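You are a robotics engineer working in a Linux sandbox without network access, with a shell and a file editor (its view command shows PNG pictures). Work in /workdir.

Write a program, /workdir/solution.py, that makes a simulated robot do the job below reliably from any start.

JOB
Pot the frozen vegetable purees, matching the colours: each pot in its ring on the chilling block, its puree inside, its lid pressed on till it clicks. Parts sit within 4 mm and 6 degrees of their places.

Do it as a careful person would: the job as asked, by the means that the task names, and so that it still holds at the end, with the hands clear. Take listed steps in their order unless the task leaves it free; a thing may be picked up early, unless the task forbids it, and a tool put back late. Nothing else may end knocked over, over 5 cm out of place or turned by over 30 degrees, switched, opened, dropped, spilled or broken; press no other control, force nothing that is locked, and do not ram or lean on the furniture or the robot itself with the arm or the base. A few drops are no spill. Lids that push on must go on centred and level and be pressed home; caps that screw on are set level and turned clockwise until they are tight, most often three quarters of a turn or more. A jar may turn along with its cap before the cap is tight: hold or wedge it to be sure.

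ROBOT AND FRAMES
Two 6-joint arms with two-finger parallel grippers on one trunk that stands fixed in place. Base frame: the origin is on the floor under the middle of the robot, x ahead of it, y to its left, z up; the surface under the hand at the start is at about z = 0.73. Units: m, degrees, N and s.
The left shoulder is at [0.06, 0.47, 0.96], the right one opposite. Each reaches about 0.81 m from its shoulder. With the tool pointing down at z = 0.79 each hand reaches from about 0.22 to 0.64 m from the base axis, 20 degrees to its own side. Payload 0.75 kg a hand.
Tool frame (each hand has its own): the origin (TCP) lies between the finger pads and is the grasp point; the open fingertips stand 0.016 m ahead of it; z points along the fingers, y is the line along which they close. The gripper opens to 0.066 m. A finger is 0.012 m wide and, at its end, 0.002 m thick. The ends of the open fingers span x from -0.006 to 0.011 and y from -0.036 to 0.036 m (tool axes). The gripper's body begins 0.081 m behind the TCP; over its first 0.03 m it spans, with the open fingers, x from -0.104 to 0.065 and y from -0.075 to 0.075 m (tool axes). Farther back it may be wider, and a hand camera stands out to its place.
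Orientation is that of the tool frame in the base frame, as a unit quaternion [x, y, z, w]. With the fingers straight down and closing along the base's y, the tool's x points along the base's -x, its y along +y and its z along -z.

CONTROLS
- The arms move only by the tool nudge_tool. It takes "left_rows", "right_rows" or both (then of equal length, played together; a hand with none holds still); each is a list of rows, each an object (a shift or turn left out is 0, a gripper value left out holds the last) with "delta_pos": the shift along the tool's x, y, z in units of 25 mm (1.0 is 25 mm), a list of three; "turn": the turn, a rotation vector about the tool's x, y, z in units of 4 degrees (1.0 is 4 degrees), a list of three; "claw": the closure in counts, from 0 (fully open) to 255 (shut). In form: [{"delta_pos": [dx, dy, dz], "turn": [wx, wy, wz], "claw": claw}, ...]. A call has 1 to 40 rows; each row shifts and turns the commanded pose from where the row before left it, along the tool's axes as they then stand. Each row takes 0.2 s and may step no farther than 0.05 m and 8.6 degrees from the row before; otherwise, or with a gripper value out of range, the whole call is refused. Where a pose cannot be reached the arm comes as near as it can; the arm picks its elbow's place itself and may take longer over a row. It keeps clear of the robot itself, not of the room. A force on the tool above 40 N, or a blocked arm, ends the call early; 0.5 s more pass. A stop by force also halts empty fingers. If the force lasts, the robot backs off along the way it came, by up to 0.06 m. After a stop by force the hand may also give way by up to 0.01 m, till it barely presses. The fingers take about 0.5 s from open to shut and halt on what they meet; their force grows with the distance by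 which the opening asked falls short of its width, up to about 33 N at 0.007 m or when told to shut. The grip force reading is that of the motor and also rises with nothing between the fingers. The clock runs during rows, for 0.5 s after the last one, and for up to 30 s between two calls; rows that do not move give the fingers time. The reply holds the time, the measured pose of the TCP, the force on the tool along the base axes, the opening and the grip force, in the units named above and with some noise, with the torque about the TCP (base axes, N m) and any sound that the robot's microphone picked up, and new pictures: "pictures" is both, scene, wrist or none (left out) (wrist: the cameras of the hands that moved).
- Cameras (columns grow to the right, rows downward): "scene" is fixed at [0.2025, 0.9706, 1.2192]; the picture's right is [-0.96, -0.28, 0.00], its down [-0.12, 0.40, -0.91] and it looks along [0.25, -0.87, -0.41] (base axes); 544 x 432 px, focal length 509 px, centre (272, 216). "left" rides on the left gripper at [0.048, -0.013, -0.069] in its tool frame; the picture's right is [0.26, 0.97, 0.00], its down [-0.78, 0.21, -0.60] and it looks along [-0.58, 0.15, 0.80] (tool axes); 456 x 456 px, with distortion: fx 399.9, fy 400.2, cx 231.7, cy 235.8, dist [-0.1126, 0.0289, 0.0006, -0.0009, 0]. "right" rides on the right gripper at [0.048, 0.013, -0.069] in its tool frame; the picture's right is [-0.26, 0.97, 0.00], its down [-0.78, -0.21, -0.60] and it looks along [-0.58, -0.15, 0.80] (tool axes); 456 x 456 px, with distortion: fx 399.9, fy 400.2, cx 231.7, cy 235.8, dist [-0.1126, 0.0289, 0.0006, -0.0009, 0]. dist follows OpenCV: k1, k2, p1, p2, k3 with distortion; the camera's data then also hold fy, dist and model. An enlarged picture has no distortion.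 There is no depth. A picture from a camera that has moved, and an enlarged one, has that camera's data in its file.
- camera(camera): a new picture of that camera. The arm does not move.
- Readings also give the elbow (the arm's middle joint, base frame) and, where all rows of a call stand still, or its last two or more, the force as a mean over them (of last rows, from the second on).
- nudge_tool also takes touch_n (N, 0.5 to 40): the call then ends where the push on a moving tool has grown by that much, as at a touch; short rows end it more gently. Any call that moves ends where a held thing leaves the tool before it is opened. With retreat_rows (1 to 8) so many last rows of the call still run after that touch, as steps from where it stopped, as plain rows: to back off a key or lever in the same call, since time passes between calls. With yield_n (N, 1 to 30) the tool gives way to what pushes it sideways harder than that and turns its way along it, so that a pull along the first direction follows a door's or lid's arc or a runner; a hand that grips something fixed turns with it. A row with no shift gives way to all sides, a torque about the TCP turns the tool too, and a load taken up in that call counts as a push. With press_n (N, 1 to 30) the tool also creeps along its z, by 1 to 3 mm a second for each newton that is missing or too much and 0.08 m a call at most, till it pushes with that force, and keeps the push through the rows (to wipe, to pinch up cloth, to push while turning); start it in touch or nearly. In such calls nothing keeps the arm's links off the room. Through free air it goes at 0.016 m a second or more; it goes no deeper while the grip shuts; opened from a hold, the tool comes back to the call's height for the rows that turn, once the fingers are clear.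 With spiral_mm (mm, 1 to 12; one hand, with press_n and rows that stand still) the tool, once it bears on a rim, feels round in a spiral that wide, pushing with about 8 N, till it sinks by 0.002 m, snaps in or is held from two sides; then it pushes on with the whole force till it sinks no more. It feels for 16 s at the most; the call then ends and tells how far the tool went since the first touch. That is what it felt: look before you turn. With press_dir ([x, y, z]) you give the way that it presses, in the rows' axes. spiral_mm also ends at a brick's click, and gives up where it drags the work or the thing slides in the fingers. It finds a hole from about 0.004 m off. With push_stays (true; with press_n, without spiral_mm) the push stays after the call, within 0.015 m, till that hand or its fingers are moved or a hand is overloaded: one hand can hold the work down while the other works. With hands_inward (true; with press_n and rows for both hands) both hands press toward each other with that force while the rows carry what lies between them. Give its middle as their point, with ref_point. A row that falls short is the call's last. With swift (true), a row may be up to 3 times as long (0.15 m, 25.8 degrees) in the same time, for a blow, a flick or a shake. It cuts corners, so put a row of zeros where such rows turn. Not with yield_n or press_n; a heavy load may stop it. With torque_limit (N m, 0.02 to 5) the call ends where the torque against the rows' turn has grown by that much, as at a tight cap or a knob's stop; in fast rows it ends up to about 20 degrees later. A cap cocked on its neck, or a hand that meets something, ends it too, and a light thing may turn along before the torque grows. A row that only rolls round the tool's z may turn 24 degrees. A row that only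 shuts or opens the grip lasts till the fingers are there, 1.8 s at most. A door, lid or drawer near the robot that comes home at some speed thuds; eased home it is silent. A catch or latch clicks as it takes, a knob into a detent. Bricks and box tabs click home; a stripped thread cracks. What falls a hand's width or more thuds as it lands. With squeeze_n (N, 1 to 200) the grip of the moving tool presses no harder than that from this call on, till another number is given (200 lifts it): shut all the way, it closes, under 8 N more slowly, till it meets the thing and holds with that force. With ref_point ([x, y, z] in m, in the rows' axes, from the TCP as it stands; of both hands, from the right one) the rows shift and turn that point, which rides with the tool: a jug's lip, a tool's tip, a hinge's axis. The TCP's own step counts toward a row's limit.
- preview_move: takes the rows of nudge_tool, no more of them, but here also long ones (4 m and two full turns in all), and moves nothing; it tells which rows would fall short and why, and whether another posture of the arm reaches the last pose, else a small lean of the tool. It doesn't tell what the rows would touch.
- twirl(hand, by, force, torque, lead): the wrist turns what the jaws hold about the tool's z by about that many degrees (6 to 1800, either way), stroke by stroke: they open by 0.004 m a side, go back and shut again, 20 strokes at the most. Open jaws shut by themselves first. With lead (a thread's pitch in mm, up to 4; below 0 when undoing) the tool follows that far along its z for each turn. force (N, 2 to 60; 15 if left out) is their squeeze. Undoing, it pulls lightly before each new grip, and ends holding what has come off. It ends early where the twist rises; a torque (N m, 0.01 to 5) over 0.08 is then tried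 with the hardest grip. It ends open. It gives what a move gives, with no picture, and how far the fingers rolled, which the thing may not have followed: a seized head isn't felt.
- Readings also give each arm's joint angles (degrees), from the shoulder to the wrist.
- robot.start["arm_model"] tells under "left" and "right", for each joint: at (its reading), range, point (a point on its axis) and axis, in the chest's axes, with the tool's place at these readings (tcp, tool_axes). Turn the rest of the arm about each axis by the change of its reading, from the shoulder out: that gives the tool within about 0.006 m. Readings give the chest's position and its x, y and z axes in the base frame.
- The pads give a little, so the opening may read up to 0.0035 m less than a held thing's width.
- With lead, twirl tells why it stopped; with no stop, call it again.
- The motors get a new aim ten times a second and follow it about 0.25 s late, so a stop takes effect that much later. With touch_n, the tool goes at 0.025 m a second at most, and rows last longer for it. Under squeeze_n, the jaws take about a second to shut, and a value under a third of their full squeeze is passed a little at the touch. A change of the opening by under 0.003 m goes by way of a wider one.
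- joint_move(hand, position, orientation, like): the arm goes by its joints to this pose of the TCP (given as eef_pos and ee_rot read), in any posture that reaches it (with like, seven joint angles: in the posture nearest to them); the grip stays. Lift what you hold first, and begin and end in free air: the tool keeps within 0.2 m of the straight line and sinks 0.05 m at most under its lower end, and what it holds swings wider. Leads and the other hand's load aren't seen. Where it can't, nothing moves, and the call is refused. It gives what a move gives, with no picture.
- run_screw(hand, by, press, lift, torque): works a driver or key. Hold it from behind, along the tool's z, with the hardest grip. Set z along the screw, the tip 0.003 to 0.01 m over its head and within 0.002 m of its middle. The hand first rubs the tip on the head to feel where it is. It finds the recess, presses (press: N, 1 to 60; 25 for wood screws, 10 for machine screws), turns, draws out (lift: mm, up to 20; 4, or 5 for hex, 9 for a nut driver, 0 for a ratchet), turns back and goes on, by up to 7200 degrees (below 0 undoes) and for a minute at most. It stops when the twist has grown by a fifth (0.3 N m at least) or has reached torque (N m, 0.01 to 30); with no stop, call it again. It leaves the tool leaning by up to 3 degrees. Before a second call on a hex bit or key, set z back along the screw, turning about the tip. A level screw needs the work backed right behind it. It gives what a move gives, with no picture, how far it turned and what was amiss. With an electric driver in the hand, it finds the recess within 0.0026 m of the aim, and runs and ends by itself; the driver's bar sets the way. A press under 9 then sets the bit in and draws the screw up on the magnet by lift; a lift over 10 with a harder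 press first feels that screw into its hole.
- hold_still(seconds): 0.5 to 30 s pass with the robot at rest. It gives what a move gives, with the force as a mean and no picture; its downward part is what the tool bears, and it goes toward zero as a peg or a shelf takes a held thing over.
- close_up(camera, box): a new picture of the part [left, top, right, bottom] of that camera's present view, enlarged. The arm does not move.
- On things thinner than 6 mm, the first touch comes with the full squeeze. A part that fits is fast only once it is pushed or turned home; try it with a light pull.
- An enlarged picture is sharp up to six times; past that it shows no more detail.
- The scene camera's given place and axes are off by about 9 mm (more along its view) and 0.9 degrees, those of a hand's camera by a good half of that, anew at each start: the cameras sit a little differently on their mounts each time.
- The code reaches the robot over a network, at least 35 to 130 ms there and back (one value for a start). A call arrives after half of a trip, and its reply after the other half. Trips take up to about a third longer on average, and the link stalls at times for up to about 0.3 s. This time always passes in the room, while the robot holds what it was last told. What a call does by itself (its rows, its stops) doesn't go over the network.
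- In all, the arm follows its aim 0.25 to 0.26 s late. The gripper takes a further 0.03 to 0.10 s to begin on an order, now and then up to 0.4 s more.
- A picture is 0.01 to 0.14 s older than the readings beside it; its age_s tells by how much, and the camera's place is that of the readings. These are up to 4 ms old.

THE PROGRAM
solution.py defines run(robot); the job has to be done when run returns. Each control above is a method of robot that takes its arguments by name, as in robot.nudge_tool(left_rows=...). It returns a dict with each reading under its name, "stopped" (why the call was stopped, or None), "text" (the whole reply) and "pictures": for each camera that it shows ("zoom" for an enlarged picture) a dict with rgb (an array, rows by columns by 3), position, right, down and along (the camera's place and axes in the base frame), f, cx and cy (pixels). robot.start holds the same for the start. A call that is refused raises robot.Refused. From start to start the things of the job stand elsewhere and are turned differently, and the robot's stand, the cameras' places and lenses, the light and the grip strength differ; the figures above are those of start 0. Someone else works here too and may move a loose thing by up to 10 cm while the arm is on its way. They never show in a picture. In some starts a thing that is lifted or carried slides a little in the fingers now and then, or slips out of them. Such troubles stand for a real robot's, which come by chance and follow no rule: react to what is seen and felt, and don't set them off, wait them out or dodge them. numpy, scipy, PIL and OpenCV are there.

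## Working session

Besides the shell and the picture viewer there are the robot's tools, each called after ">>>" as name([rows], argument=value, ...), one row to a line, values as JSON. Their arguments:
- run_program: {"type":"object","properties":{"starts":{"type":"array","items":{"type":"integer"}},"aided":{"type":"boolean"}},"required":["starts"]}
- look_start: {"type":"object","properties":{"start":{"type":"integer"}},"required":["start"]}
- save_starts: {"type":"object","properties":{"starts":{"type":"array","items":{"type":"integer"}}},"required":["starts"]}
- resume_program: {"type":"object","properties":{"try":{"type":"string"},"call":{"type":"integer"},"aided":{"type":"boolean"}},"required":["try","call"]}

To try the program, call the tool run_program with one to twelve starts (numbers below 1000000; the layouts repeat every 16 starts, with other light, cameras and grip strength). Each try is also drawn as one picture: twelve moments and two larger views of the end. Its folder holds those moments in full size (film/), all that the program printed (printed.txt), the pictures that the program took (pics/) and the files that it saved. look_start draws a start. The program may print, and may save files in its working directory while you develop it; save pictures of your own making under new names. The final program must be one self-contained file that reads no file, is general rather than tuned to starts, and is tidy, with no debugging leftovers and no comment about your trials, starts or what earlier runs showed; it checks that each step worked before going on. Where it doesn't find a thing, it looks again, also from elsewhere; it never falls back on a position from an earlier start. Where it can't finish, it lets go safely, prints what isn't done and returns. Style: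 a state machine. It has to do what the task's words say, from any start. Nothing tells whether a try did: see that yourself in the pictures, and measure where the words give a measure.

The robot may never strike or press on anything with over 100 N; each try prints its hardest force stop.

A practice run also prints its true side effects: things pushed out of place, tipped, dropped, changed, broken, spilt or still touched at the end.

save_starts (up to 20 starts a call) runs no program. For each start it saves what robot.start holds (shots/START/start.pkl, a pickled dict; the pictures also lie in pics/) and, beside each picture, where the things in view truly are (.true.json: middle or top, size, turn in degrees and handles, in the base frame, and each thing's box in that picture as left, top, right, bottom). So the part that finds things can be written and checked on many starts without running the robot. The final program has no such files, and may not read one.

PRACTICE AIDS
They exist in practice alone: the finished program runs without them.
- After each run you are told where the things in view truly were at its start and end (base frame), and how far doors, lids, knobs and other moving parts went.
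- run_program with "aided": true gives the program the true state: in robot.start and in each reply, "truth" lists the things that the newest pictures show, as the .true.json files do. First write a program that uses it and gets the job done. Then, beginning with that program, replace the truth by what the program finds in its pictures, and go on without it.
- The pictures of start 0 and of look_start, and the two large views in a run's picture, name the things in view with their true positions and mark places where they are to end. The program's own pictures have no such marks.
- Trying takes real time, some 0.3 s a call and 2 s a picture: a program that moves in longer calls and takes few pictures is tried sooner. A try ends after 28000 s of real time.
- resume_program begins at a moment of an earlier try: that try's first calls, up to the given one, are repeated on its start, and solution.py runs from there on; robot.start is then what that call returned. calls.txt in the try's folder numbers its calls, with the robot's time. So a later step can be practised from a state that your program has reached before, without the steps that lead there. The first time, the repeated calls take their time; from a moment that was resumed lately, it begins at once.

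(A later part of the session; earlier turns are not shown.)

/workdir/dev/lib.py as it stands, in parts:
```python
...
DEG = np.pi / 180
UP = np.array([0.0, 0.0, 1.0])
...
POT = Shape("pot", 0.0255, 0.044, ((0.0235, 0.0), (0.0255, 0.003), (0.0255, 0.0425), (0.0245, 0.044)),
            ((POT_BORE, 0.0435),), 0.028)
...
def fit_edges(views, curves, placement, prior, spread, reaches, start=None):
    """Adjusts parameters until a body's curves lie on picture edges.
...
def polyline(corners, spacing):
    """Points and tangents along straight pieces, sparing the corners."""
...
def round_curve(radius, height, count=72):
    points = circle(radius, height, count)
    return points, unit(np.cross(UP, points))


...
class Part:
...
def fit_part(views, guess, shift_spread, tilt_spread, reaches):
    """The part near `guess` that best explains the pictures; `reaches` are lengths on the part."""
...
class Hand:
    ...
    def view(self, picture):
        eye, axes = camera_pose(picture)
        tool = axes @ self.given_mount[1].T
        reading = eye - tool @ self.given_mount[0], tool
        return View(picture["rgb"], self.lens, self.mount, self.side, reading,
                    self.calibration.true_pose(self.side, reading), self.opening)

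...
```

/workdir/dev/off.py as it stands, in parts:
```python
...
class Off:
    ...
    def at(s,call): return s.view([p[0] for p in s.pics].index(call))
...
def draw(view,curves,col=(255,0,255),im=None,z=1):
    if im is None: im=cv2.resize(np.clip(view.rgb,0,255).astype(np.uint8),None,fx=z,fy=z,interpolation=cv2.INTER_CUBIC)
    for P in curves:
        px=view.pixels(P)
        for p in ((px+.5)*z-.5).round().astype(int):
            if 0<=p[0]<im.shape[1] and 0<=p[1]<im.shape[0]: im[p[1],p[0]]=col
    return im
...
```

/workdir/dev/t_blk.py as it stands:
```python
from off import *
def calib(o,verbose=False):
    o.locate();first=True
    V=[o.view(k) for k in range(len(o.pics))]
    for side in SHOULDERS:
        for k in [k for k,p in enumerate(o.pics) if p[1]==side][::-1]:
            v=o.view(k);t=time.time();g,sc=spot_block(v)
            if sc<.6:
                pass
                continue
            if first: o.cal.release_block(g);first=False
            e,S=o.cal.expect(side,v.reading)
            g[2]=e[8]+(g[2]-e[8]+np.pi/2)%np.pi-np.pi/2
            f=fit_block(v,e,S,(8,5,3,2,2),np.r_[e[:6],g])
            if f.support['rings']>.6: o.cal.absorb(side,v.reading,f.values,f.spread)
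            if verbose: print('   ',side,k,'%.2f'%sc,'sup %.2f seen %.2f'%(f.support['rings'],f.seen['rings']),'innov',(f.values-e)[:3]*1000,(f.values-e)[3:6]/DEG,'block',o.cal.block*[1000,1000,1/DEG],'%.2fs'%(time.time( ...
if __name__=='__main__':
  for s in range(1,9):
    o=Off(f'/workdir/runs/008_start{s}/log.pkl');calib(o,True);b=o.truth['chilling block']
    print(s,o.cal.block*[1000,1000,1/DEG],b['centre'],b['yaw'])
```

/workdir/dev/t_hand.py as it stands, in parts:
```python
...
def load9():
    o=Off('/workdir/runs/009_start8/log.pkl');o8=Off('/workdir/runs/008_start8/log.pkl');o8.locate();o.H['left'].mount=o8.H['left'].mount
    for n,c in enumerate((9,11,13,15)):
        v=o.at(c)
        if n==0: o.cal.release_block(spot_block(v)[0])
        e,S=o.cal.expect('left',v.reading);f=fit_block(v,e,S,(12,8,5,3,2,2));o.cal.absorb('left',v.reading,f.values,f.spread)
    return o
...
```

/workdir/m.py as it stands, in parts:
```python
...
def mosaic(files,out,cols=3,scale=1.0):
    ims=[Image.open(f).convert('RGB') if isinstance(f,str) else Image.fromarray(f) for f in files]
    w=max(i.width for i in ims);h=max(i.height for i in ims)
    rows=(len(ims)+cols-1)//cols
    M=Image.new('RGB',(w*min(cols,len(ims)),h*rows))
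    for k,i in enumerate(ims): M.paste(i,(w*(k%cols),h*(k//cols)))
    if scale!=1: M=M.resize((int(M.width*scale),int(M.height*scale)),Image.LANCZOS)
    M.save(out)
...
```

```bash
cd /workdir && cat src/d_hand.py && cat dev/x_grasp.py && cat dev/off.py && cat dev/t_hand.py
```

```text
# ---------------------------------------------------------------- one arm

class Trouble(Exception):
    """A step did not work out; the job looks at the scene again before it goes on."""


def reading_of(reply, side):
    return np.array(reply[f"{side}_eef_pos"], float), Rotation.from_quat(reply[f"{side}_ee_rot"]).as_matrix()


def camera_pose(picture):
    axes = np.column_stack([picture["right"], picture["down"], picture["along"]])
    return np.array(picture["position"], float), Rotation.from_matrix(axes).as_matrix()


def claw_for(opening):
    return int(np.clip(round(255 * (1 - opening / FULL_OPENING)), 0, 255))


class Hand:
    """One arm with its gripper and camera. Poses going in and out are true poses.

    Friction lets each joint rest anywhere in a band around its command. The hand keeps track of the
    command and of both ends of each band, and leads every joint by the end it is moving toward.
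    """
    ROW_SHIFT, ROW_TURN = 0.045, 8.0 * DEG
    LEARNING = np.array([0.2, 0.6, 0.4, 0.0, 0.0, 0.0])
    STUCK_BELOW = np.array([0.025, 0.025, 0.04, 0.2, 0.1, 0.3]) * DEG

    def __init__(self, robot, side, calibration):
        self.robot, self.side, self.calibration = robot, side, calibration
        self.outward = 1.0 if side == "left" else -1.0
        self.reply = robot.start
        picture = robot.start["pictures"][side]
        self.lens = Lens(picture)
        (position, tool), (eye, axes) = self.reading, camera_pose(picture)
        self.mount = self.given_mount = tool.T @ (eye - position), tool.T @ axes
        self.command = self.reading
        self.band_shift = np.zeros((2, 6))
        self.sounds = ""

    @property
    def reading(self):
        return reading_of(self.reply, self.side)

    @property
    def pose(self):
        return self.calibration.true_pose(self.side, self.reading)

    @property
    def joints(self):
        return inverse(self.side, self.reading)

    @property
    def opening(self):
        return float(self.reply[f"{self.side}_opening"])

    def joints_for(self, pose):
        return inverse(self.side, self.calibration.reading_for(self.side, pose))

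    def band(self, q):
        """Joint angle minus command, for joints that are rising (first row) and falling (second row)."""
        reach = flat_distance(forward(self.side, q)[0], SHOULDERS[self.side])
        return np.array([[-0.28, 0.9 * reach, 0.0, -0.25, -0.1, -0.4],
                         [0.28, 3.3 * reach, 1.1, 0.25, 0.3, 0.4]]) * DEG + self.band_shift

    def view(self, picture):
        eye, axes = camera_pose(picture)
        tool = axes @ self.given_mount[1].T
        reading = eye - tool @ self.given_mount[0], tool
        return View(picture["rgb"], self.lens, self.mount, self.side, reading,
                    self.calibration.true_pose(self.side, reading), self.opening)

    def look(self):
        return self.view(self.robot.camera(camera=self.side)["pictures"][self.side])

    def send(self, rows, **options):
        """Plays rows; returns why they were stopped, if they were."""
        self.reply = self.robot.nudge_tool(**{f"{self.side}_rows": rows}, **options)
        if self.reply["stopped"]:
            self.recentre()
        return self.reply["stopped"]

    def recentre(self):
        """Takes the command to be wherever it would hold the arm as it stands."""
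        q = self.joints
        self.command = forward(self.side, q - self.band(q).mean(axis=0))
        self.band_shift[:] = 0

    def rows_through(self, commands):
        rows = []
        for q in commands:
            position, tool = forward(self.side, q)
            shift, turn = position - self.command[0], rotation_vector(self.command[1].T @ tool)
            count = int(max(np.linalg.norm(shift) / self.ROW_SHIFT, np.linalg.norm(turn) / self.ROW_TURN)) + 1
            for k in range(count):
                axes = self.command[1] @ rotation(turn * k / count)
                rows.append({"delta_pos": (axes.T @ shift / count / 0.025).tolist(),
                             "turn": (turn / count / (4 * DEG)).tolist()})
            self.command = position, tool
        return rows

    def follow(self, path, opening=None, rest=1, learn=True):
        """Takes the joints through a list of angles, leading each by its friction."""
        reached, command = self.joints, inverse(self.side, self.command)
        heading, run = np.zeros(6), np.zeros(6)
        commands = []
        for q in path:
            moves = np.abs(q - reached) > self.STUCK_BELOW
            now = np.where(moves, np.sign(q - reached), heading)
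            run = np.where(now == heading, run, 0) + moves * np.abs(q - reached)
            heading, reached = now, np.where(moves, q, reached)
            rising, falling = self.band(q)
            command = np.where(moves, q - np.where(heading > 0, rising, falling), command)
            commands.append(command)
        rows = self.rows_through(commands) + [{} for _ in range(rest)]
        if opening is not None:
            rows[0]["claw"] = claw_for(opening)
        for first in range(0, len(rows), 40):
            stopped = self.send(rows[first:first + 40])
            if stopped:
                return stopped
        if learn:
            q = self.joints
            lag, band = q - command, self.band(q)
            for end, direction in enumerate((1, -1)):
                slid = (heading == direction) & (run > 0.5 * DEG)
                self.band_shift[end] += self.LEARNING * slid * (lag - band[end])
        return None

    def travel(self, pose, opening=None):
        """A long move through free air, swinging about the shoulder."""
        def spread_out(q):
            wrist = chain(self.side, q)[1][3] - SHOULDERS[self.side]
            return np.array([q[0], np.hypot(wrist[0], wrist[1]), wrist[2], q[3], q[1] + q[2] + q[4], q[5]])

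        def gather(v):
            shoulder, elbow = arm_angles(v[1], v[2])
            return np.array([v[0], shoulder, elbow, v[3], v[4] - shoulder - elbow, v[5]])

        a, b = spread_out(self.joints), spread_out(self.joints_for(pose))
        count = int(np.max(np.abs(b - a) / [3.5 * DEG, 0.03, 0.03, 6 * DEG, 5 * DEG, 6 * DEG])) + 3
        return self.follow([gather(a + (b - a) * t) for t in eased(count)], opening)

    def glide(self, pose, step=0.015, opening=None, learn=True):
        """A straight move, by about `step` a row."""
        start, end = self.reading, self.calibration.reading_for(self.side, pose)
        shift, turn = end[0] - start[0], rotation_vector(end[1] @ start[1].T)
        count = int(max(np.linalg.norm(shift) / step, np.linalg.norm(turn) / (4 * DEG))) + 2
        path = [inverse(self.side, (start[0] + t * shift, rotation(t * turn) @ start[1])) for t in eased(count)]
        return self.follow(path, opening, learn=learn)

    def jump(self, pose):
        """A move by the robot's own joint motion, after which the command is known exactly."""
        reading = self.calibration.reading_for(self.side, pose)
        q = inverse(self.side, reading) / DEG
        like = [-self.outward * q[0], q[1], 0.0, q[2], -self.outward * q[3], q[4], -self.outward * q[5]]
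        self.reply = self.robot.joint_move(hand=self.side, position=reading[0].tolist(), like=[float(a) for a in like],
                                           orientation=Rotation.from_matrix(reading[1]).as_quat().tolist())
        self.command = reading
        self.band_shift[:] = 0

    def set_fingers(self, opening, **options):
        self.send([{"claw": claw_for(opening)}, {}], **options)


def eased(count):
    """Shares of a move done after each of `count` rows, with a gentle start and end."""
    t = np.arange(1, count + 1) / count
    return t - 0.7 * np.sin(2 * np.pi * t) / (2 * np.pi)

np.set_printoptions(precision=2,suppress=True,linewidth=200)
GRIP=np.array([-0.001,0,0.014])
def run(robot):
    cal=Calibration();H={s:Hand(robot,s,cal) for s in SHOULDERS};h=H['left']
    def at(h,d,az,z,dl=20,lean=34):
        a=az*DEG*h.outward
        return SHOULDERS[h.side]*[1,1,0]+[d*np.cos(a),d*np.sin(a),z],leaning(a+dl*DEG*h.outward,lean*DEG)
    for g in H.values(): g.jump(at(g,.34,18,1.06))
    V=[]
    for d,az in [(.58,10),(.62,-18),(.60,-50)]:
        h.travel(at(h,d,az,1.06));V.append(h.look())
    h.mount,sup=locate_camera(V,h.given_mount)
    def block(v,first=False):
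        if first: g,sc=spot_block(v);cal.release_block(g)
        e,S=cal.expect('left',v.reading);f=fit_block(v,e,S,(12,8,5,3,2,2))
        if f.support['rings']>.6: cal.absorb('left',v.reading,f.values,f.spread)
        print('block sup %.2f seen %.2f'%(f.support['rings'],f.seen['rings']),(f.values-e)[:3]*1000,(f.values-e)[3:6]/DEG,(f.values-e)[6:]*[1000,1000,57])
    block(h.look(),True)
    def over(p,z,lean,dl=20): return np.array([p[0],p[1],z]),leaning(bearing('left',p)+dl*DEG,lean*DEG)
    B=on_block(cal.block,np.zeros(3))
    for off,z,lean,dl in (([0,0,0],.92,30,20),([-.04,.05,0],.86,20,35),([.03,0,0],.84,38,15)):
        h.travel(over(B+off,z,lean,dl));block(h.look())
    rings=on_block(cal.block,RING_CENTRES);ring=min(rings,key=lambda r:flat_distance(r,[.394,.071]))
    things=[Part(POT,np.array([.421,.507,.752])),Part(PUREE,np.array([.319,.224,.745])),Part(LID,np.array([.612,.111,.738]))]
    def seek(v,p):
        plan=Plan(v,p.top[2]);sc=plan.circles(p.shape.radius,.0012)
        if p.shape is POT: sc=(sc+plan.circles(POT_BORE,.0012))/2
        c=min(plan.peaks(sc,.4,.015),key=lambda c:flat_distance(c,p.top))
        s=fit_part([v],replace(p,middle=p.middle+c-p.top),.006,.5*DEG,(.002,.0015,.001,.001,.0005))
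        print(' seek',(s.part.middle-p.middle)*1000,'q %.2f'%s.quality,'tilt %.1f'%(s.part.tilt/DEG));return replace(s.part,axis=UP)
    def held(p,tag):
        v=h.look();s=fit_part([v],p.moved(v.pose),.003,4*DEG,(.003,.002,.0015,.001,.001,.0005));r=s.part.relative_to(v.pose)
        print(' held',tag,(r.middle-p.middle)*1000,rotation_vector(swing(p.axis,r.axis))/DEG,'q %.2f'%s.quality,'seen %.2f'%s.fit.seen['outline'],'opening',h.opening,h.reply['left_grasp_force']);return r,v
    def err(P): return (h.pose[0]-P[0])*1000,h.reply['left_force'],h.reply['stopped']
    cam=robot.start['pictures']['scene']
    for p,z_foot in zip(things,(WELL_FLOOR_Z,WELL_FLOOR_Z+.016,WELL_FLOOR_Z+.036)):
        lean=30
        def grip(p,dz):
            R=leaning(bearing('left',p.middle)+20*DEG,lean*DEG);return p.foot+UP*(p.shape.grip_height+dz)-R@GRIP,R
        h.travel(grip(p,.11),.066);p=seek(h.look(),p)
        h.glide(grip(p,.045));p=seek(h.look(),p)
        h.glide(grip(p,.03));print(' e',*err(grip(p,.03)))
        h.glide(grip(p,0),.01);print(' e',*err(grip(p,0)))
        r,v=held(p.relative_to(h.pose),'open')
        h.set_fingers(0);print(h.reply['text'].split('right_eef')[0][-230:],h.reply['text'].split('chest axes')[1][60:])
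        r,v=held(r,'shut')
        h.glide(grip(p,.09));r,v=held(r,'lifted')
        show=np.array(cam['position'])+np.array(cam['along'])*.36
        h.travel(at(h,.40,10,1.0,20,30))
        for ln,dz in ((62,0),(100,0)):
            P=show,leaning(bearing('left',show)+50*DEG,ln*DEG)
            h.jump(P);c=r.moved(h.pose).middle-cam['position']
            u,w=cam['cx']+cam['f']*(c@cam['right'])/(c@cam['along']),cam['cy']+cam['f']*(c@cam['down'])/(c@cam['along'])
            robot.close_up(camera='scene',box=[int(u-70),int(w-60),int(u+70),int(w+60)])
        h.jump(at(h,.40,10,1.0,20,30));r,v=held(r,'shown')
        def place(dz):
            R=leaning(bearing('left',ring)+20*DEG,lean*DEG);R=swing(R@r.axis,UP)@R
            return np.array([ring[0],ring[1],z_foot+dz])-R@r.foot,R
        h.travel(place(.09));r,v=held(r,'over');block(v.without([r.moved(v.pose).body(.001)]))
        h.glide(place(.045));r,v=held(r,'near');block(v.without([r.moved(v.pose).body(.001)]))
        for dz in (.03,.02,.012,.005,0,-.005)[:5 if p.shape is PUREE else 6]:
            h.glide(place(dz),.008,learn=dz>.015);print(' down',dz,*err(place(dz)),h.reply['text'].split('chest axes')[1][60:])
        r,v=held(r,'down')
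        h.set_fingers(.066);print(h.reply['text'].split('chest axes')[1][60:]);r,v=held(r,'released')
        h.glide(place(.06));v=h.look();block(v.without([Part(POT,ring*[1,1,0]+[0,0,.76]).body(.004)]))
        q=seek(v,Part(p.shape,np.array([ring[0],ring[1],z_foot+p.shape.height/2-(.013 if p.shape is PUREE else 0)])))
    top=q.top
    R=leaning(bearing('left',ring)+20*DEG,10*DEG)
    def press(dz): return top+UP*dz-R@[.001,0,.016],R
    h.glide(press(.03),opening=0)
    for dz in (.01,0,-.01,-.02,-.035,-.05,-.07):
        h.glide(press(dz),.008,learn=False);print(' press',dz,*err(press(dz)),h.reply['left_mean force'] if 'left_mean force' in h.reply else '',h.reply['text'].split('chest axes')[1][60:])
    h.glide(press(.06),opening=.066);seek(h.look(),q)
    h.travel(at(h,.40,10,1.0,20,30))
    c=top-cam['position'];u,w=cam['cx']+cam['f']*(c@cam['right'])/(c@cam['along']),cam['cy']+cam['f']*(c@cam['down'])/(c@cam['along'])
    robot.close_up(camera='scene',box=[int(u-45),int(w-35),int(u+45),int(w+40)])
import pickle,sys,glob,json,time
sys.path.insert(0,'/workdir/dev');sys.path.insert(0,'/workdir')
from lib import *
import lib
from m import mosaic
np.set_printoptions(precision=2,suppress=True,linewidth=200)
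class Off:
        s.log=pickle.load(open(path,'rb'));s.start=s.log[0][2]
        s.cal=Calibration();s.H={k:Hand(s,k,s.cal) for k in SHOULDERS}
        s.pics=[];last=s.start;s.truth={}
        for i,(m,k,r) in enumerate(s.log):
            if 'left_eef_pos' in r: last=r
            for t in r.get('truth',[]): s.truth.setdefault(t['name'],t)
            if i:
                for side,p in (r.get('pictures') or {}).items():
                    if side in SHOULDERS: s.pics.append((i,side,p,last))
    def view(s,k):
        i,side,p,last=s.pics[k];h=s.H[side];h.reply=last;return h.view(p)
    def at(s,call): return s.view([p[0] for p in s.pics].index(call))
    def locate(s,n=7):
        out={}
        for side,h in s.H.items():
            V=[s.view(k) for k,p in enumerate(s.pics) if p[1]==side][:n]
            h.mount,out[side]=locate_camera(V,h.given_mount)
        return out
def draw(view,curves,col=(255,0,255),im=None,z=1):
    if im is None: im=cv2.resize(np.clip(view.rgb,0,255).astype(np.uint8),None,fx=z,fy=z,interpolation=cv2.INTER_CUBIC)
    for P in curves:
        px=view.pixels(P)
        for p in ((px+.5)*z-.5).round().astype(int):
            if 0<=p[0]<im.shape[1] and 0<=p[1]<im.shape[0]: im[p[1],p[0]]=col
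    return im
VEG={'tomato':'red','pea':'green','carrot':'orange','beetroot':'purple','potato':'white','pumpkin':'yellow'}
def label(n):
    w=n.split()
    if 'lid' in w: return w[0],LID
    if 'pot' in w: return w[0],POT
    if 'puree' in w: return VEG[w[1]],PUREE
def true_parts(o,layout=None):
    T=dict(o.truth)
    if layout is not None:
        for f in glob.glob(f'/workdir/shots/{layout}/pics/*.true.json'):
            j=json.load(open(f))
            for t in (j if isinstance(j,list) else j.get('things',[])): T.setdefault(t['name'],t)
    out=[]
    for n,t in T.items():
        if label(n):
            c,sh=label(n);p=Part(sh,np.array(t['centre']),colour=c);p.t=t.get('tilt',0);out.append(p)
    return out
def part_curves(view,p):
    R=swing(UP,p.axis);return [p.points(c[0]) for c in shape_curves(p.shape,R.T@(view.eye-p.foot)).values()]
from t_blk import *
def load9():
    o=Off('/workdir/runs/009_start8/log.pkl');o8=Off('/workdir/runs/008_start8/log.pkl');o8.locate();o.H['left'].mount=o8.H['left'].mount
    for n,c in enumerate((9,11,13,15)):
        v=o.at(c)
        if n==0: o.cal.release_block(spot_block(v)[0])
        e,S=o.cal.expect('left',v.reading);f=fit_block(v,e,S,(12,8,5,3,2,2));o.cal.absorb('left',v.reading,f.values,f.spread)
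    return o
def crop(v,p,z=2,half=300):
    c=(v.pixels(p.middle)*z).astype(int);im=draw(v,part_curves(v,p),z=z,col=(0,255,255));im=np.pad(im,((half,half),(half,half),(0,0)));return im[c[1]:c[1]+2*half,c[0]:c[0]+2*half]
if __name__=='__main__':
  o=load9();ims=[]
  for c,sh,foot in ((19,POT,[.416,.513,.73]),(26,POT,None),(37,POT,None),(52,PUREE,[.314,.227,.73]),(84,LID,[.608,.116,.73]),(91,LID,None)):
    v=o.at(c)
    if foot is None:
        R=leaning(0,30*DEG);p=Part(sh,np.array([-.001,0,.014])+R.T@UP*(sh.height/2-sh.grip_height),R.T@UP).moved(v.pose)
    else: p=Part(sh,np.array(foot)+UP*sh.height/2)
    s=fit_part([v],p,.004,2*DEG,(.003,.002,.0015,.001,.001,.0005));print(c,s.quality,s.fit.support,s.part.tilt/DEG,(s.part.middle-p.middle)*1000)
    ims.append(crop(v,s.part))
  mosaic(ims,'/workdir/v/a.png',3,.9)
```

View /workdir/start0/pics/000_scene.png

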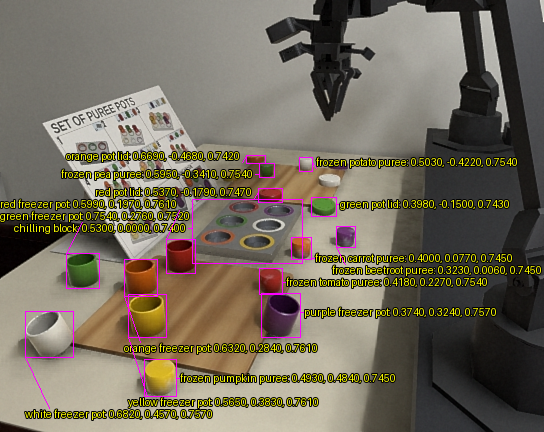

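View /workdir/v/a.png

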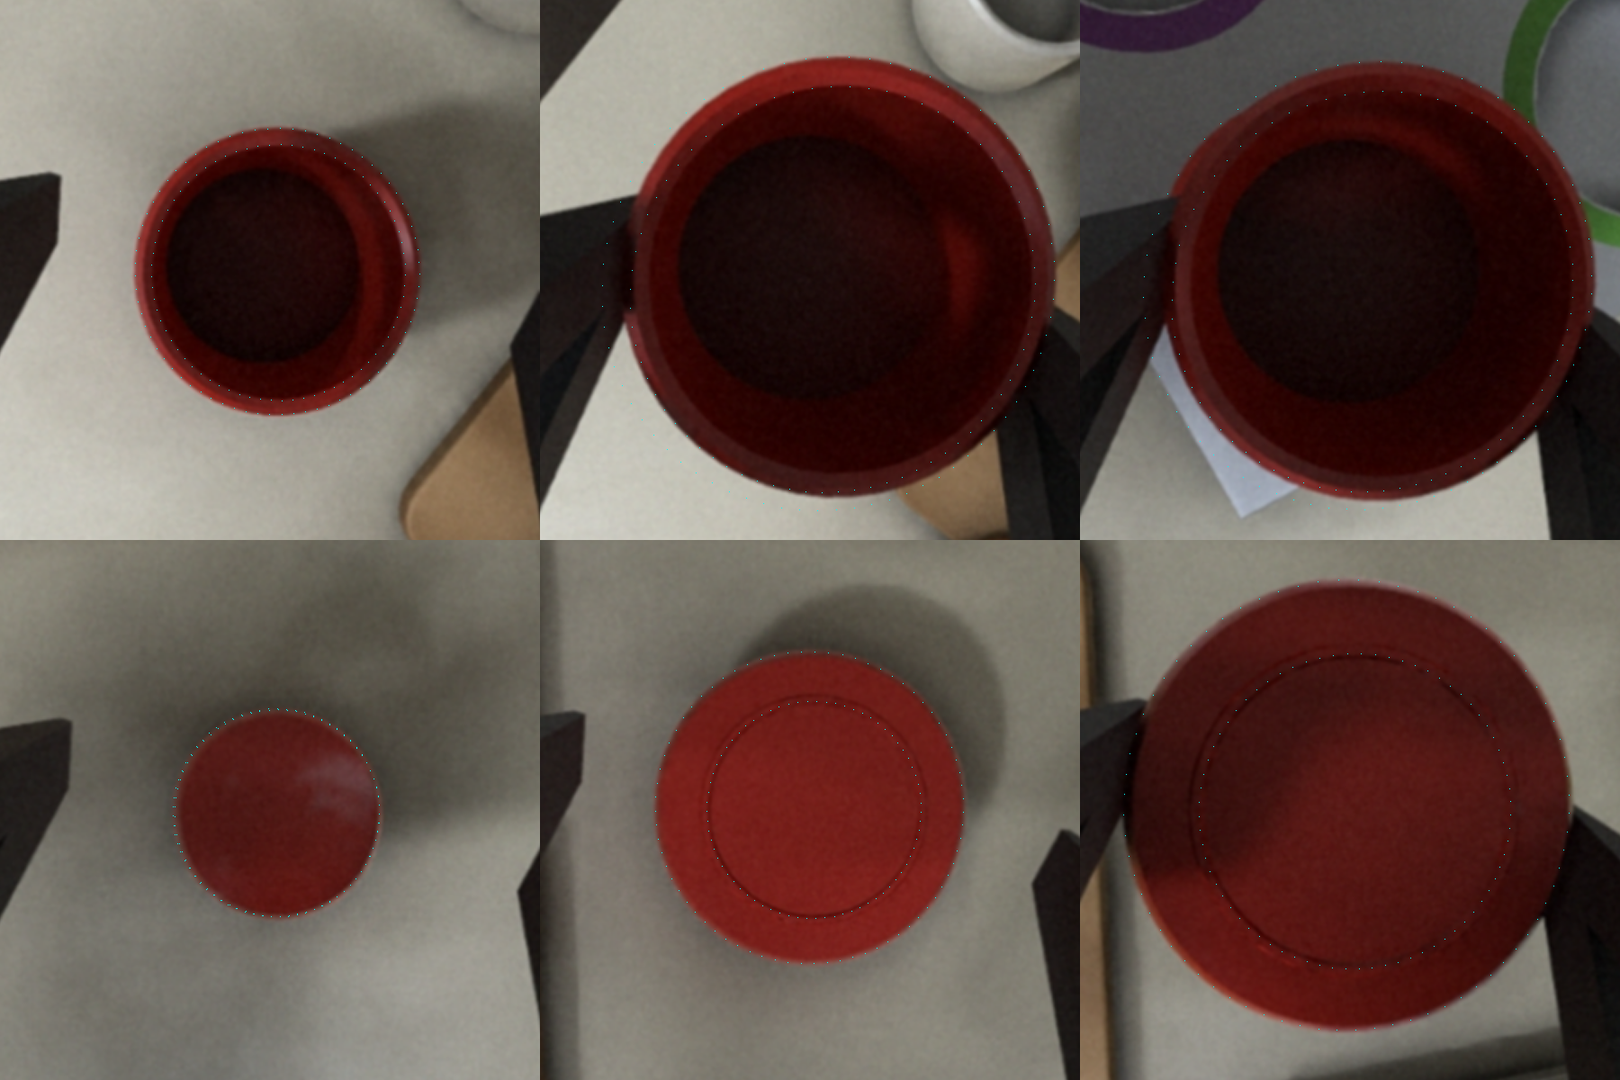

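```bash
cd /workdir && cat dev/t_blk.py dev/t_parts.py dev/x_survey.py dev/rec.py m.py; ls runs; ls runs/009_start8/pics | head -80 | tr '\n' ' '; cat runs/009_start8/printed.txt | cut -c1-170 | head -120
```

```text
from off import *
def calib(o,verbose=False):
    o.locate();first=True
    V=[o.view(k) for k in range(len(o.pics))]
    for side in SHOULDERS:
        for k in [k for k,p in enumerate(o.pics) if p[1]==side][::-1]:
            v=o.view(k);t=time.time();g,sc=spot_block(v)
            if sc<.6:
                pass
                continue
            if first: o.cal.release_block(g);first=False
            e,S=o.cal.expect(side,v.reading)
            g[2]=e[8]+(g[2]-e[8]+np.pi/2)%np.pi-np.pi/2
            f=fit_block(v,e,S,(8,5,3,2,2),np.r_[e[:6],g])
            if f.support['rings']>.6: o.cal.absorb(side,v.reading,f.values,f.spread)
            if verbose: print('   ',side,k,'%.2f'%sc,'sup %.2f seen %.2f'%(f.support['rings'],f.seen['rings']),'innov',(f.values-e)[:3]*1000,(f.values-e)[3:6]/DEG,'block',o.cal.block*[1000,1000,1/DEG],'%.2fs'%(time.time()-t))
if __name__=='__main__':
  for s in range(1,9):
    o=Off(f'/workdir/runs/008_start{s}/log.pkl');calib(o,True);b=o.truth['chilling block']
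    print(s,o.cal.block*[1000,1000,1/DEG],b['centre'],b['yaw'])
from t_blk import *
rows=[]
for s in range(1,9):
    o=Off(f'/workdir/runs/008_start{s}/log.pkl');calib(o);T=true_parts(o,s);t=time.time();S=[]
    for k in range(len(o.pics)):
        v=o.view(k)
        for g in spot_parts(v): g.k=k;S.append(g)
    print(s,len(T),len(S),'%.1fs'%(time.time()-t))
    for g in S:
        p=min(T,key=lambda p:flat_distance(p.middle,g.part.middle));d=flat_distance(p.middle,g.part.middle)
        rows.append((s,g.k,g.part.shape.name,p.name if d<.02 else None,p.t,g.part.middle,(g.part.middle-p.middle)*1000,g.part.tilt/DEG,g.quality,g.fit.support,g.fit.seen,g.tint,g.costs,g.score))
    for p in T:
        best=[r for r in rows if r[0]==s and r[3]==p.name]
        good=max([r for r in best if r[2]==p.shape.name],key=lambda r:r[8],default=None);bad=max([r for r in best if r[2]!=p.shape.name],key=lambda r:r[8],default=None)
        if not good or good[13]<.45 or abs(good[7]-p.t)>5 or good[8]<.8 or (bad and bad[2]!="puree" and bad[8]>good[8]-.1) or COLOURS[good[12].argmin()]!=p.colour: print('  ',p.name,p.t,good and ('v%d q %.2f m %.2f tilt %.0f sc %.2f'%(good[1],good[8],good[9].get("marks",0),good[7],good[13]),good[6],np.round(good[11],2)),bad and (bad[2],'v%d q %.2f m %.2f'%(bad[1],bad[8],bad[9].get('marks',0))))
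pickle.dump(rows,open('rows.pkl','wb'))

def run(robot):
    cal=Calibration();H={s:Hand(robot,s,cal) for s in SHOULDERS}
    def at(h,d,az,z,dl=20,lean=34):
        a=az*DEG*h.outward
        return SHOULDERS[h.side]*[1,1,0]+[d*np.cos(a),d*np.sin(a),z],leaning(a+dl*DEG*h.outward,lean*DEG)
    for h in H.values(): h.jump(at(h,.34,18,1.06))
    B=[t for t in robot.start['truth'] if 'block' in str(t)[:80]]
    for h in H.values():
        for d,az in [(.34,18),(.58,10),(.62,-2),(.62,-18),(.62,-38),(.62,-62),(.34,-18)]:
            h.travel(at(h,d,az,1.06));h.look()
        h.travel(at(h,.60,-47,.95));h.look()
        h.travel(at(h,.34,18,1.06))
"""development only: records every call of a try"""
import pickle, traceback, time
class Rec:
    def __init__(s,robot):
        s._r=robot;s.start=robot.start;s.Refused=robot.Refused;s.log=[('start',{},robot.start)]
    def __getattr__(s,name):
        f=getattr(s._r,name)
        def g(**k):
            r=f(**k);s.log.append((name,k,r));return r
        return g
def recorded(fn):
    def run(robot):
        import builtins
        r=Rec(robot);t=time.time();pr=builtins.print
        builtins.print=lambda *a,**k:pr('[%d]'%(len(r.log)-1),*a,**k,flush=True)
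        try: fn(r)
        finally:
            builtins.print=pr
            pickle.dump(r.log,open('log.pkl','wb'));print('real %.0f s, cpu %.0f s'%(time.time()-t,time.process_time()))
    return run
import sys,numpy as np
from PIL import Image
def mosaic(files,out,cols=3,scale=1.0):
    ims=[Image.open(f).convert('RGB') if isinstance(f,str) else Image.fromarray(f) for f in files]
    w=max(i.width for i in ims);h=max(i.height for i in ims)
    rows=(len(ims)+cols-1)//cols
    M=Image.new('RGB',(w*min(cols,len(ims)),h*rows))
    for k,i in enumerate(ims): M.paste(i,(w*(k%cols),h*(k//cols)))
    if scale!=1: M=M.resize((int(M.width*scale),int(M.height*scale)),Image.LANCZOS)
    M.save(out)
if __name__=='__main__':
    mosaic(sys.argv[4:],sys.argv[1],int(sys.argv[2]),float(sys.argv[3]))
002_start1
003_start0
004_start0
005_start2
005_start4
005_start8
006_start0
007_start0
008_start1
008_start2
008_start3
008_start4
008_start5
008_start6
008_start7
008_start8
009_start8
010_start8
000_left.json 000_left.png 000_right.json 000_right.png 000_scene.json 000_scene.png 005_left.json 005_left.png 008_left.json 008_left.png 010_left.json 010_left.png 011_left.json 011_left.png 014_left.json 014_left.png 016_left.json 016_left.png 018_left.json 018_left.png 021_left.json 021_left.png 023_left.json 023_left.png 027_left.json 027_left.png 029_left.json 029_left.png 031_left.json 031_left.png 035_zoom.json 035_zoom.png 037_zoom.json 037_zoom.png 040_left.json 040_left.png 043_left.json 043_left.png 045_left.json 045_left.png 053_left.json 053_left.png 055_left.json 055_left.png 058_left.json 058_left.png 060_left.json 060_left.png 063_left.json 063_left.png 066_left.json 066_left.png 068_left.json 068_left.png 071_left.json 071_left.png 075_zoom.json 075_zoom.png 077_zoom.json 077_zoom.png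 080_left.json 080_left.png 082_left.json 082_left.png 085_left.json 085_left.png 092_left.json 092_left.png 094_left.json 094_left.png 096_left.json 096_left.png 099_left.json 099_left.png 101_left.json 101_left.png 104_left.json 104_left.png 107_left.json 107_left.png [9] block sup 0.93 seen 1.00 [ 0.92  5.23 -2.15] [ 3.35 -1.01 -0.8 ] [ 6.51 24.41 -0.25]
[11] block sup 0.92 seen 0.84 [ 1.06  0.23 -0.74] [ 0.22 -0.09  0.32] [0.52 0.43 0.37]
[13] block sup 0.93 seen 0.56 [ 0.58 -0.19 -0.63] [ 0.22 -0.06  0.63] [ 0.46 -0.15  0.63]
[15] block sup 0.95 seen 0.66 [ 0.02 -0.17 -0.02] [ 0.1  -0.11 -0.41] [ 0.5  -0.59 -0.27]
[17]  seek [-5.18  5.63  0.79] q 0.97 tilt 0.0
[19]  seek [1.01 0.83 0.62] q 1.00 tilt 0.0
[20]  e [ 2.49 -2.6   1.46] [-3.0, -0.5, 1.6] None
[21]  e [-1.36 -0.67 -0.21] [-0.4, 0.5, 0.4] None
[22]  held open [ 0.69  0.17 -0.22] [ 3.43 -2.24  1.96] q 0.66 seen 0.93 opening 0.0659 0.2
[23] , 0.0, 0.6]
left_mean force: [0.06, 0.7, 1.49]
left_wrist_torque: [-0.03, 0.03, -0.1]
left_opening: 0.0485
left_grasp_force: 24.2
left_joint angles: [0.7, 18.6, 0.0, 140.7, -114.9, 12.6, -37.0]
left_elbow: [0.2118, 0.468, 1.2251]
 
[24]  held shut [ 0.77 -0.62  0.03] [-1.52  3.   -0.69] q 0.70 seen 0.78 opening 0.0485 24.2
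[26]  held lifted [ 0.22 -0.07  0.1 ] [0.15 0.52 0.11] q 0.60 seen 0.78 opening 0.0485 24.1
[33]  held shown [-0.4  -0.06  0.1 ] [ 0.13 -0.05  0.07] q 0.58 seen 0.78 opening 0.0485 24.6
[35]  held over [-0.18  0.03 -0.19] [ 0.07 -1.12 -0.03] q 0.71 seen 0.78 opening 0.0485 23.9
[35] block sup 0.94 seen 0.32 [-0.61  0.58 -0.03] [ 0.03  0.04 -0.14] [-0.31  0.41 -0.12]
[37]  held near [0.07 0.02 0.04] [0.03 0.34 0.04] q 0.70 seen 0.78 opening 0.0485 23.8
[37] block sup 0.93 seen 0.20 [-0.42  0.28 -0.08] [0.04 0.02 0.01] [-0.24  0.07 -0.01]
[38]  down 0.03 [-0.18 -1.37  0.65] [-2.1, 4.5, 2.9] None 
[39]  down 0.02 [-0.65 -0.69 -0.4 ] [0.0, 0.2, 2.4] None 
[40]  down 0.012 [ 0.25  0.86 -0.52] [0.0, -0.6, 2.3] None 
[41]  down 0.005 [ 1.53 -0.51  0.4 ] [-1.4, 5.4, 2.6] None 
[42]  down 0 [ 0.99 -0.78  2.12] [0.0, 1.5, 6.0] None 
[43]  down -0.005 [ 1.77 -1.22  6.7 ] [-3.0, 4.2, 14.1] None , 1.0]]
[44]  held down [-0.19  0.34  0.4 ] [-1.08 -0.46 -0.64] q 0.46 seen 0.78 opening 0.0485 23.7
[45] 
[46]  held released [ 4.67 -2.6  -3.65] [8.77 6.3  5.24] q 0.32 seen 0.94 opening 0.0654 0.0
[48] block sup 0.95 seen 0.26 [0.28 0.11 0.07] [ 0.07 -0.05  0.15] [ 0.06 -0.17  0.04]
[48]  seek [-0.45 -0.93  0.88] q 0.94 tilt 0.2
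[50]  seek [-4.85  3.22 -0.99] q 0.98 tilt 0.0
[52]  seek [ 0.44 -0.06  0.62] q 0.92 tilt 0.1
[53]  e [-1.2  -2.07 10.63] [0.7, 0.1, 1.3] None
[54]  e [-3.65  1.66 38.34] [0.6, 0.1, 1.3] None
[55]  held open [ 1.46 -0.48  0.39] [2.14 1.88 1.16] q 0.92 seen 1.00 opening 0.0654 0.1
[56] [0.1, 0.0, 1.2]
left_mean force: [0.55, 0.16, 1.26]
left_wrist_torque: [0.03, -0.03, 0.05]
left_opening: 0.0
left_grasp_force: 19.1
left_joint angles: [51.5, 10.9, 0.0, 141.9, -83.3, 11.0, -68.8]
left_elbow: [0.1321, 0.38, 1.243]
 
[57]  held shut [ 0.91  1.11 -1.96] [-2.31 -4.25 -1.35] q 0.96 seen 0.58 opening 0.0 19.1
[59]  held lifted [-1.69 -0.52  1.57] [0.21 0.4  0.12] q 0.21 seen 0.56 opening 0.0 19.0
[66]  held shown [-0.51 -0.15  2.58] [ 1.33 -0.32  0.79] q 0.12 seen 0.57 opening 0.0 19.0
[68]  held over [ 0.27  0.31 -1.71] [-1.42  0.96 -0.83] q 0.31 seen 0.56 opening 0.0 19.3
[68] block sup 0.92 seen 0.64 [ 0.   -0.05  0.09] [ 0.03  0.03 -0.08] [ 0.08 -0.02 -0.02]
[70]  held near [-0.26 -1.23  0.67] [-0.37 -0.55 -0.21] q 0.56 seen 0.56 opening 0.0 19.2
[70] block sup 0.95 seen 0.40 [-0.15  0.11  0.08] [ 0.05  0.01 -0.01] [-0.06  0.02 -0.01]
[71]  down 0.03 [ 0.74 -0.67 -0.03] [0.8, -1.1, 3.3] None 
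[72]  down 0.02 [ 0.36  0.18 -0.05] [0.9, -0.3, 1.4] None 
[73]  down 0.012 [0.56 0.79 0.32] [-0.1, -0.5, 2.8] None 
[74]  down 0.005 [ 0.94 -0.19  0.74] [0.3, 0.1, 2.3] None 
[75]  down 0 [0.59 0.32 0.27] [1.7, -1.0, 2.6] None 
[76]  held down [-7.82 -1.1  12.34] [ 2.54 -1.08  1.52] q 0.85 seen 0.55 opening 0.0 18.8
[77] 
[78]  held released [ 1.75 -0.17  1.74] [-1.47  1.71 -0.83] q 1.00 seen 1.00 opening 0.0658 0.0
[80] block sup 0.92 seen 0.50 [-0.06 -0.05 -0.05] [-0.01  0.01 -0.08] [ 0.03  0.03 -0.02]
[80]  seek [0.4  1.71 8.28] q 1.00 tilt 0.0
[82]  seek [-3.6   5.24  0.22] q 0.76 tilt 0.0
[84]  seek [-0.47  0.23  0.33] q 0.93 tilt 0.4
[85]  e [ 0.78  0.94 -0.65] [-6.7, 5.2, 2.8] None
[86]  e [ 0.93 -0.77  1.41] [-4.5, 3.3, 2.2] None
[87]  held open [1.79 0.55 0.22] [1.7  0.75 0.99] q 0.94 seen 0.97 opening 0.0658 0.1
[88]  1.0, 1.7]
left_mean force: [-4.79, 3.95, 2.47]
left_wrist_torque: [0.06, 0.06, 0.05]
left_opening: 0.057
left_grasp_force: 23.7
left_joint angles: [36.3, 58.9, 0.0, 59.2, -17.5, 33.1, -141.8]
left_elbow: [0.2919, 0.3001, 1.0642]
 
[89]  held shut [-0.02 -0.14 -0.13] [-0.2   0.05 -0.11] q 0.96 seen 0.83 opening 0.057 23.7
[91]  held lifted [ 0.01  0.01 -0.14] [ 0.12 -0.76  0.04] q 0.85 seen 0.81 opening 0.057 24.1
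[98]  held shown [-0.37 -0.12 -0.07] [1.09 0.47 0.65] q 0.82 seen 0.82 opening 0.057 23.5
[100]  held over [-0.    0.05  0.08] [-2.98 -1.96 -1.83] q 0.77 seen 0.82 opening 0.057 23.8
[100] block sup 0.95 seen 0.38 [-0.19  0.16  0.01] [-0.    0.04 -0.02] [-0.01  0.07 -0.  ]
[102]  held near [-0.17  0.09  0.27] [1.77 1.3  1.09] q 0.90 seen 0.82 opening 0.057 24.3
[102] block sup 0.97 seen 0.26 [ 0.08 -0.02  0.07] [-0.02 -0.01  0.01] [0.11 0.08 0.  ]
[103]  down 0.03 [-1.82  1.36 -2.73] [-1.4, 1.1, 1.8] None 
[104]  down 0.02 [ 2.43 -3.28  3.21] [-2.8, 5.3, 2.2] None 
[105]  down 0.012 [ 1.45 -0.11  0.9 ] [1.4, -1.6, 2.8] None 
[106]  down 0.005 [ 1.34 -0.08  1.53] [1.4, -0.6, 1.4] None 
[107]  down 0 [-1.06 -0.02  0.72] [0.3, 0.4, 2.2] None 
[108]  down -0.005 [ 1.68 -1.44  3.3 ] [-2.3, 3.8, 3.1] None 
[109]  held down [ 0.09 -0.07 -0.21] [0.79 0.29 0.47] q 0.95 seen 0.82 opening 0.057 24.0
[110] 
[111]  held released [-0.87 -0.66 -0.3 ] [ 1.07 -0.24  0.6 ] q 0.92 seen 1.00 opening 0.0659 0.0
[113] block sup 0.93 seen 0.41 [-0.1  -0.36  0.01] [ 0.    0.03 -0.04] [ 0.01 -0.07 -0.01]
[113]  seek [ 0.82  0.01 -0.93] q 0.91 tilt 0.3
[115]  press 0.01 [-0.39 -1.2  -0.08] [0.7, -1.0, 2.7] None  
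[116]  press 0 [ 0.21 -0.23 -0.94] [0.5, 1.3, 1.7] None  
[117]  press -0.01 [ 1.6  -1.78  7.43] [-2.1, 4.0, 12.6] None  , 1.0]]
heard: snap
[118]  press -0.02 [ 3.85 -3.65 16.88] [-8.4, 9.2, 20.6] None  , 1.0]]
[119]  press -0.035 [ 7.15 -8.29 31.66] [-11.9, 16.0, 33.0] None  , 1.0]]
[120]  press -0.05 [  9.58 -13.61  48.13] [-0.5, 0.0, -0.1] stopped in row 7 (left hand): the force on the tool passed its limit at 45 N (the readings are from after the 
stopped in row 7 (left hand): the force on the tool passed its limit at 45 N (the readings are from after the stop); the commanded pose is now the measured one
[121]  press -0.07 [ 12.63 -16.72  68.26] [-1.7, 0.9, 4.8] stopped in row 8 (left hand): the force on the tool passed its limit at 43 N (the readings are from after the s
stops so far: 2, the hardest at 45 N
stopped in row 8 (left hand): the force on the tool passed its limit at 43 N (the readings are from after the stop); the commanded pose is now the measured one
[123]  seek [-0.1   1.23 -0.56] q 0.93 tilt 0.7
real 135 s, cpu 5 s
```

```bash
cd /workdir/dev && cat > t_floor.py <<'EOF'
from t_hand import *
o=load9()
for c,foot in ((17,[.416,.513,.73]),(19,[.416,.513,.73])):
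    v=o.at(c);p=Part(POT,np.array(foot)+UP*.022)
    s=fit_part([v],p,.004,.1*DEG,(.002,.0015,.001,.001,.0005));p=s.part;print(c,s.quality,p.foot*1000)
    for z0 in (.003,.006,.009):
        def plc(view,val): return view.axes.T*(1+val[3]),view.axes.T@(p.foot+val[:3]+[0,0,z0]-view.eye)
        f=fit_edges([v],lambda *_:{'f':round_curve(.0226,0)},plc,np.zeros(4),np.diag([.003,.003,1e-5,.1])**2,(6,4,3,2,2))
        print('  floor z',z0,'shift',f.values[:2]*1000,'r',22.6*(1+f.values[3]),f.support)
# press compliance
L=o.log
for i in range(114,121):
    r=L[i][2];print(i,r['left_joint angles'],r['left_force'],r.get('left_wrist_torque'))
EOF
python3 t_floor.py; cat > t_card.py <<'EOF'
from t_blk import *
ims=[]
for s in (1,2,3,4,5,6):
    o=Off(f'/workdir/runs/008_start{s}/log.pkl');calib(o)
    for k in (4,12):
        v=o.view(k)
        C=[]
        for z in (.73,.78,.83,.88):
            x=.688+(z-.73)*np.tan(25*DEG)
            C.append(np.column_stack([np.full(50,x),np.linspace(-.25,.25,50),np.full(50,z)]))
        for y in (-.25,-.2,.2,.25):
            z=np.linspace(.73,.95,60);C.append(np.column_stack([.688+(z-.73)*np.tan(25*DEG),np.full(60,y),z]))
        for sg in (1,-1): C.append(polyline(np.array([[.392,.165*sg,.739],[.675,.165*sg,.739],[.675,.445*sg,.739],[.392,.445*sg,.739],[.392,.165*sg,.739]]),.003)[0])
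        ims.append(draw(v,C,col=(0,255,255)))
mosaic(ims,'/workdir/v/a.png',4,.9)
EOF
python3 t_card.py
```

```text
17 0.9666666666666667 [415.83 512.65 730.76]
  floor z 0.003 shift [0.16 0.19] r 22.53924990189201 {'f': np.float64(1.0)}
  floor z 0.006 shift [0.17 0.28] r 22.25173914891753 {'f': np.float64(1.0)}
  floor z 0.009 shift [0.19 0.37] r 21.960060897544665 {'f': np.float64(1.0)}
19 1.0 [416.83 513.48 731.39]
  floor z 0.003 shift [0.26 0.4 ] r 22.491778728634312 {'f': np.float64(1.0)}
  floor z 0.006 shift [0.18 0.61] r 22.089718921080213 {'f': np.float64(1.0)}
  floor z 0.009 shift [0.09 0.82] r 21.688158979873705 {'f': np.float64(1.0)}
114 [51.3, 33.3, 0.0, 85.9, -2.0, 49.2, -155.2] [-4.5, 4.7, 1.1] [-0.05, -0.07, 0.04]
115 [51.3, 35.3, 0.0, 86.8, -1.6, 46.1, -155.9] [0.7, -1.0, 2.7] [0.03, 0.06, -0.04]
116 [51.3, 36.6, 0.0, 86.9, -2.1, 45.2, -155.4] [0.5, 1.3, 1.7] [0.0, 0.01, -0.04]
117 [51.3, 36.8, 0.0, 86.9, -2.3, 44.2, -155.2] [-2.1, 4.0, 12.6] [0.19, 0.16, 0.0]
118 [51.2, 36.9, 0.0, 87.1, -2.4, 43.1, -154.5] [-8.4, 9.2, 20.6] [0.06, 0.02, -0.02]
119 [51.3, 37.1, 0.0, 87.0, -2.7, 41.4, -154.6] [-11.9, 16.0, 33.0] [0.2, 0.01, -0.05]
120 [51.4, 37.1, 0.0, 86.8, -2.7, 40.1, -154.7] [-0.5, 0.0, -0.1] [-0.06, -0.04, -0.01]
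```

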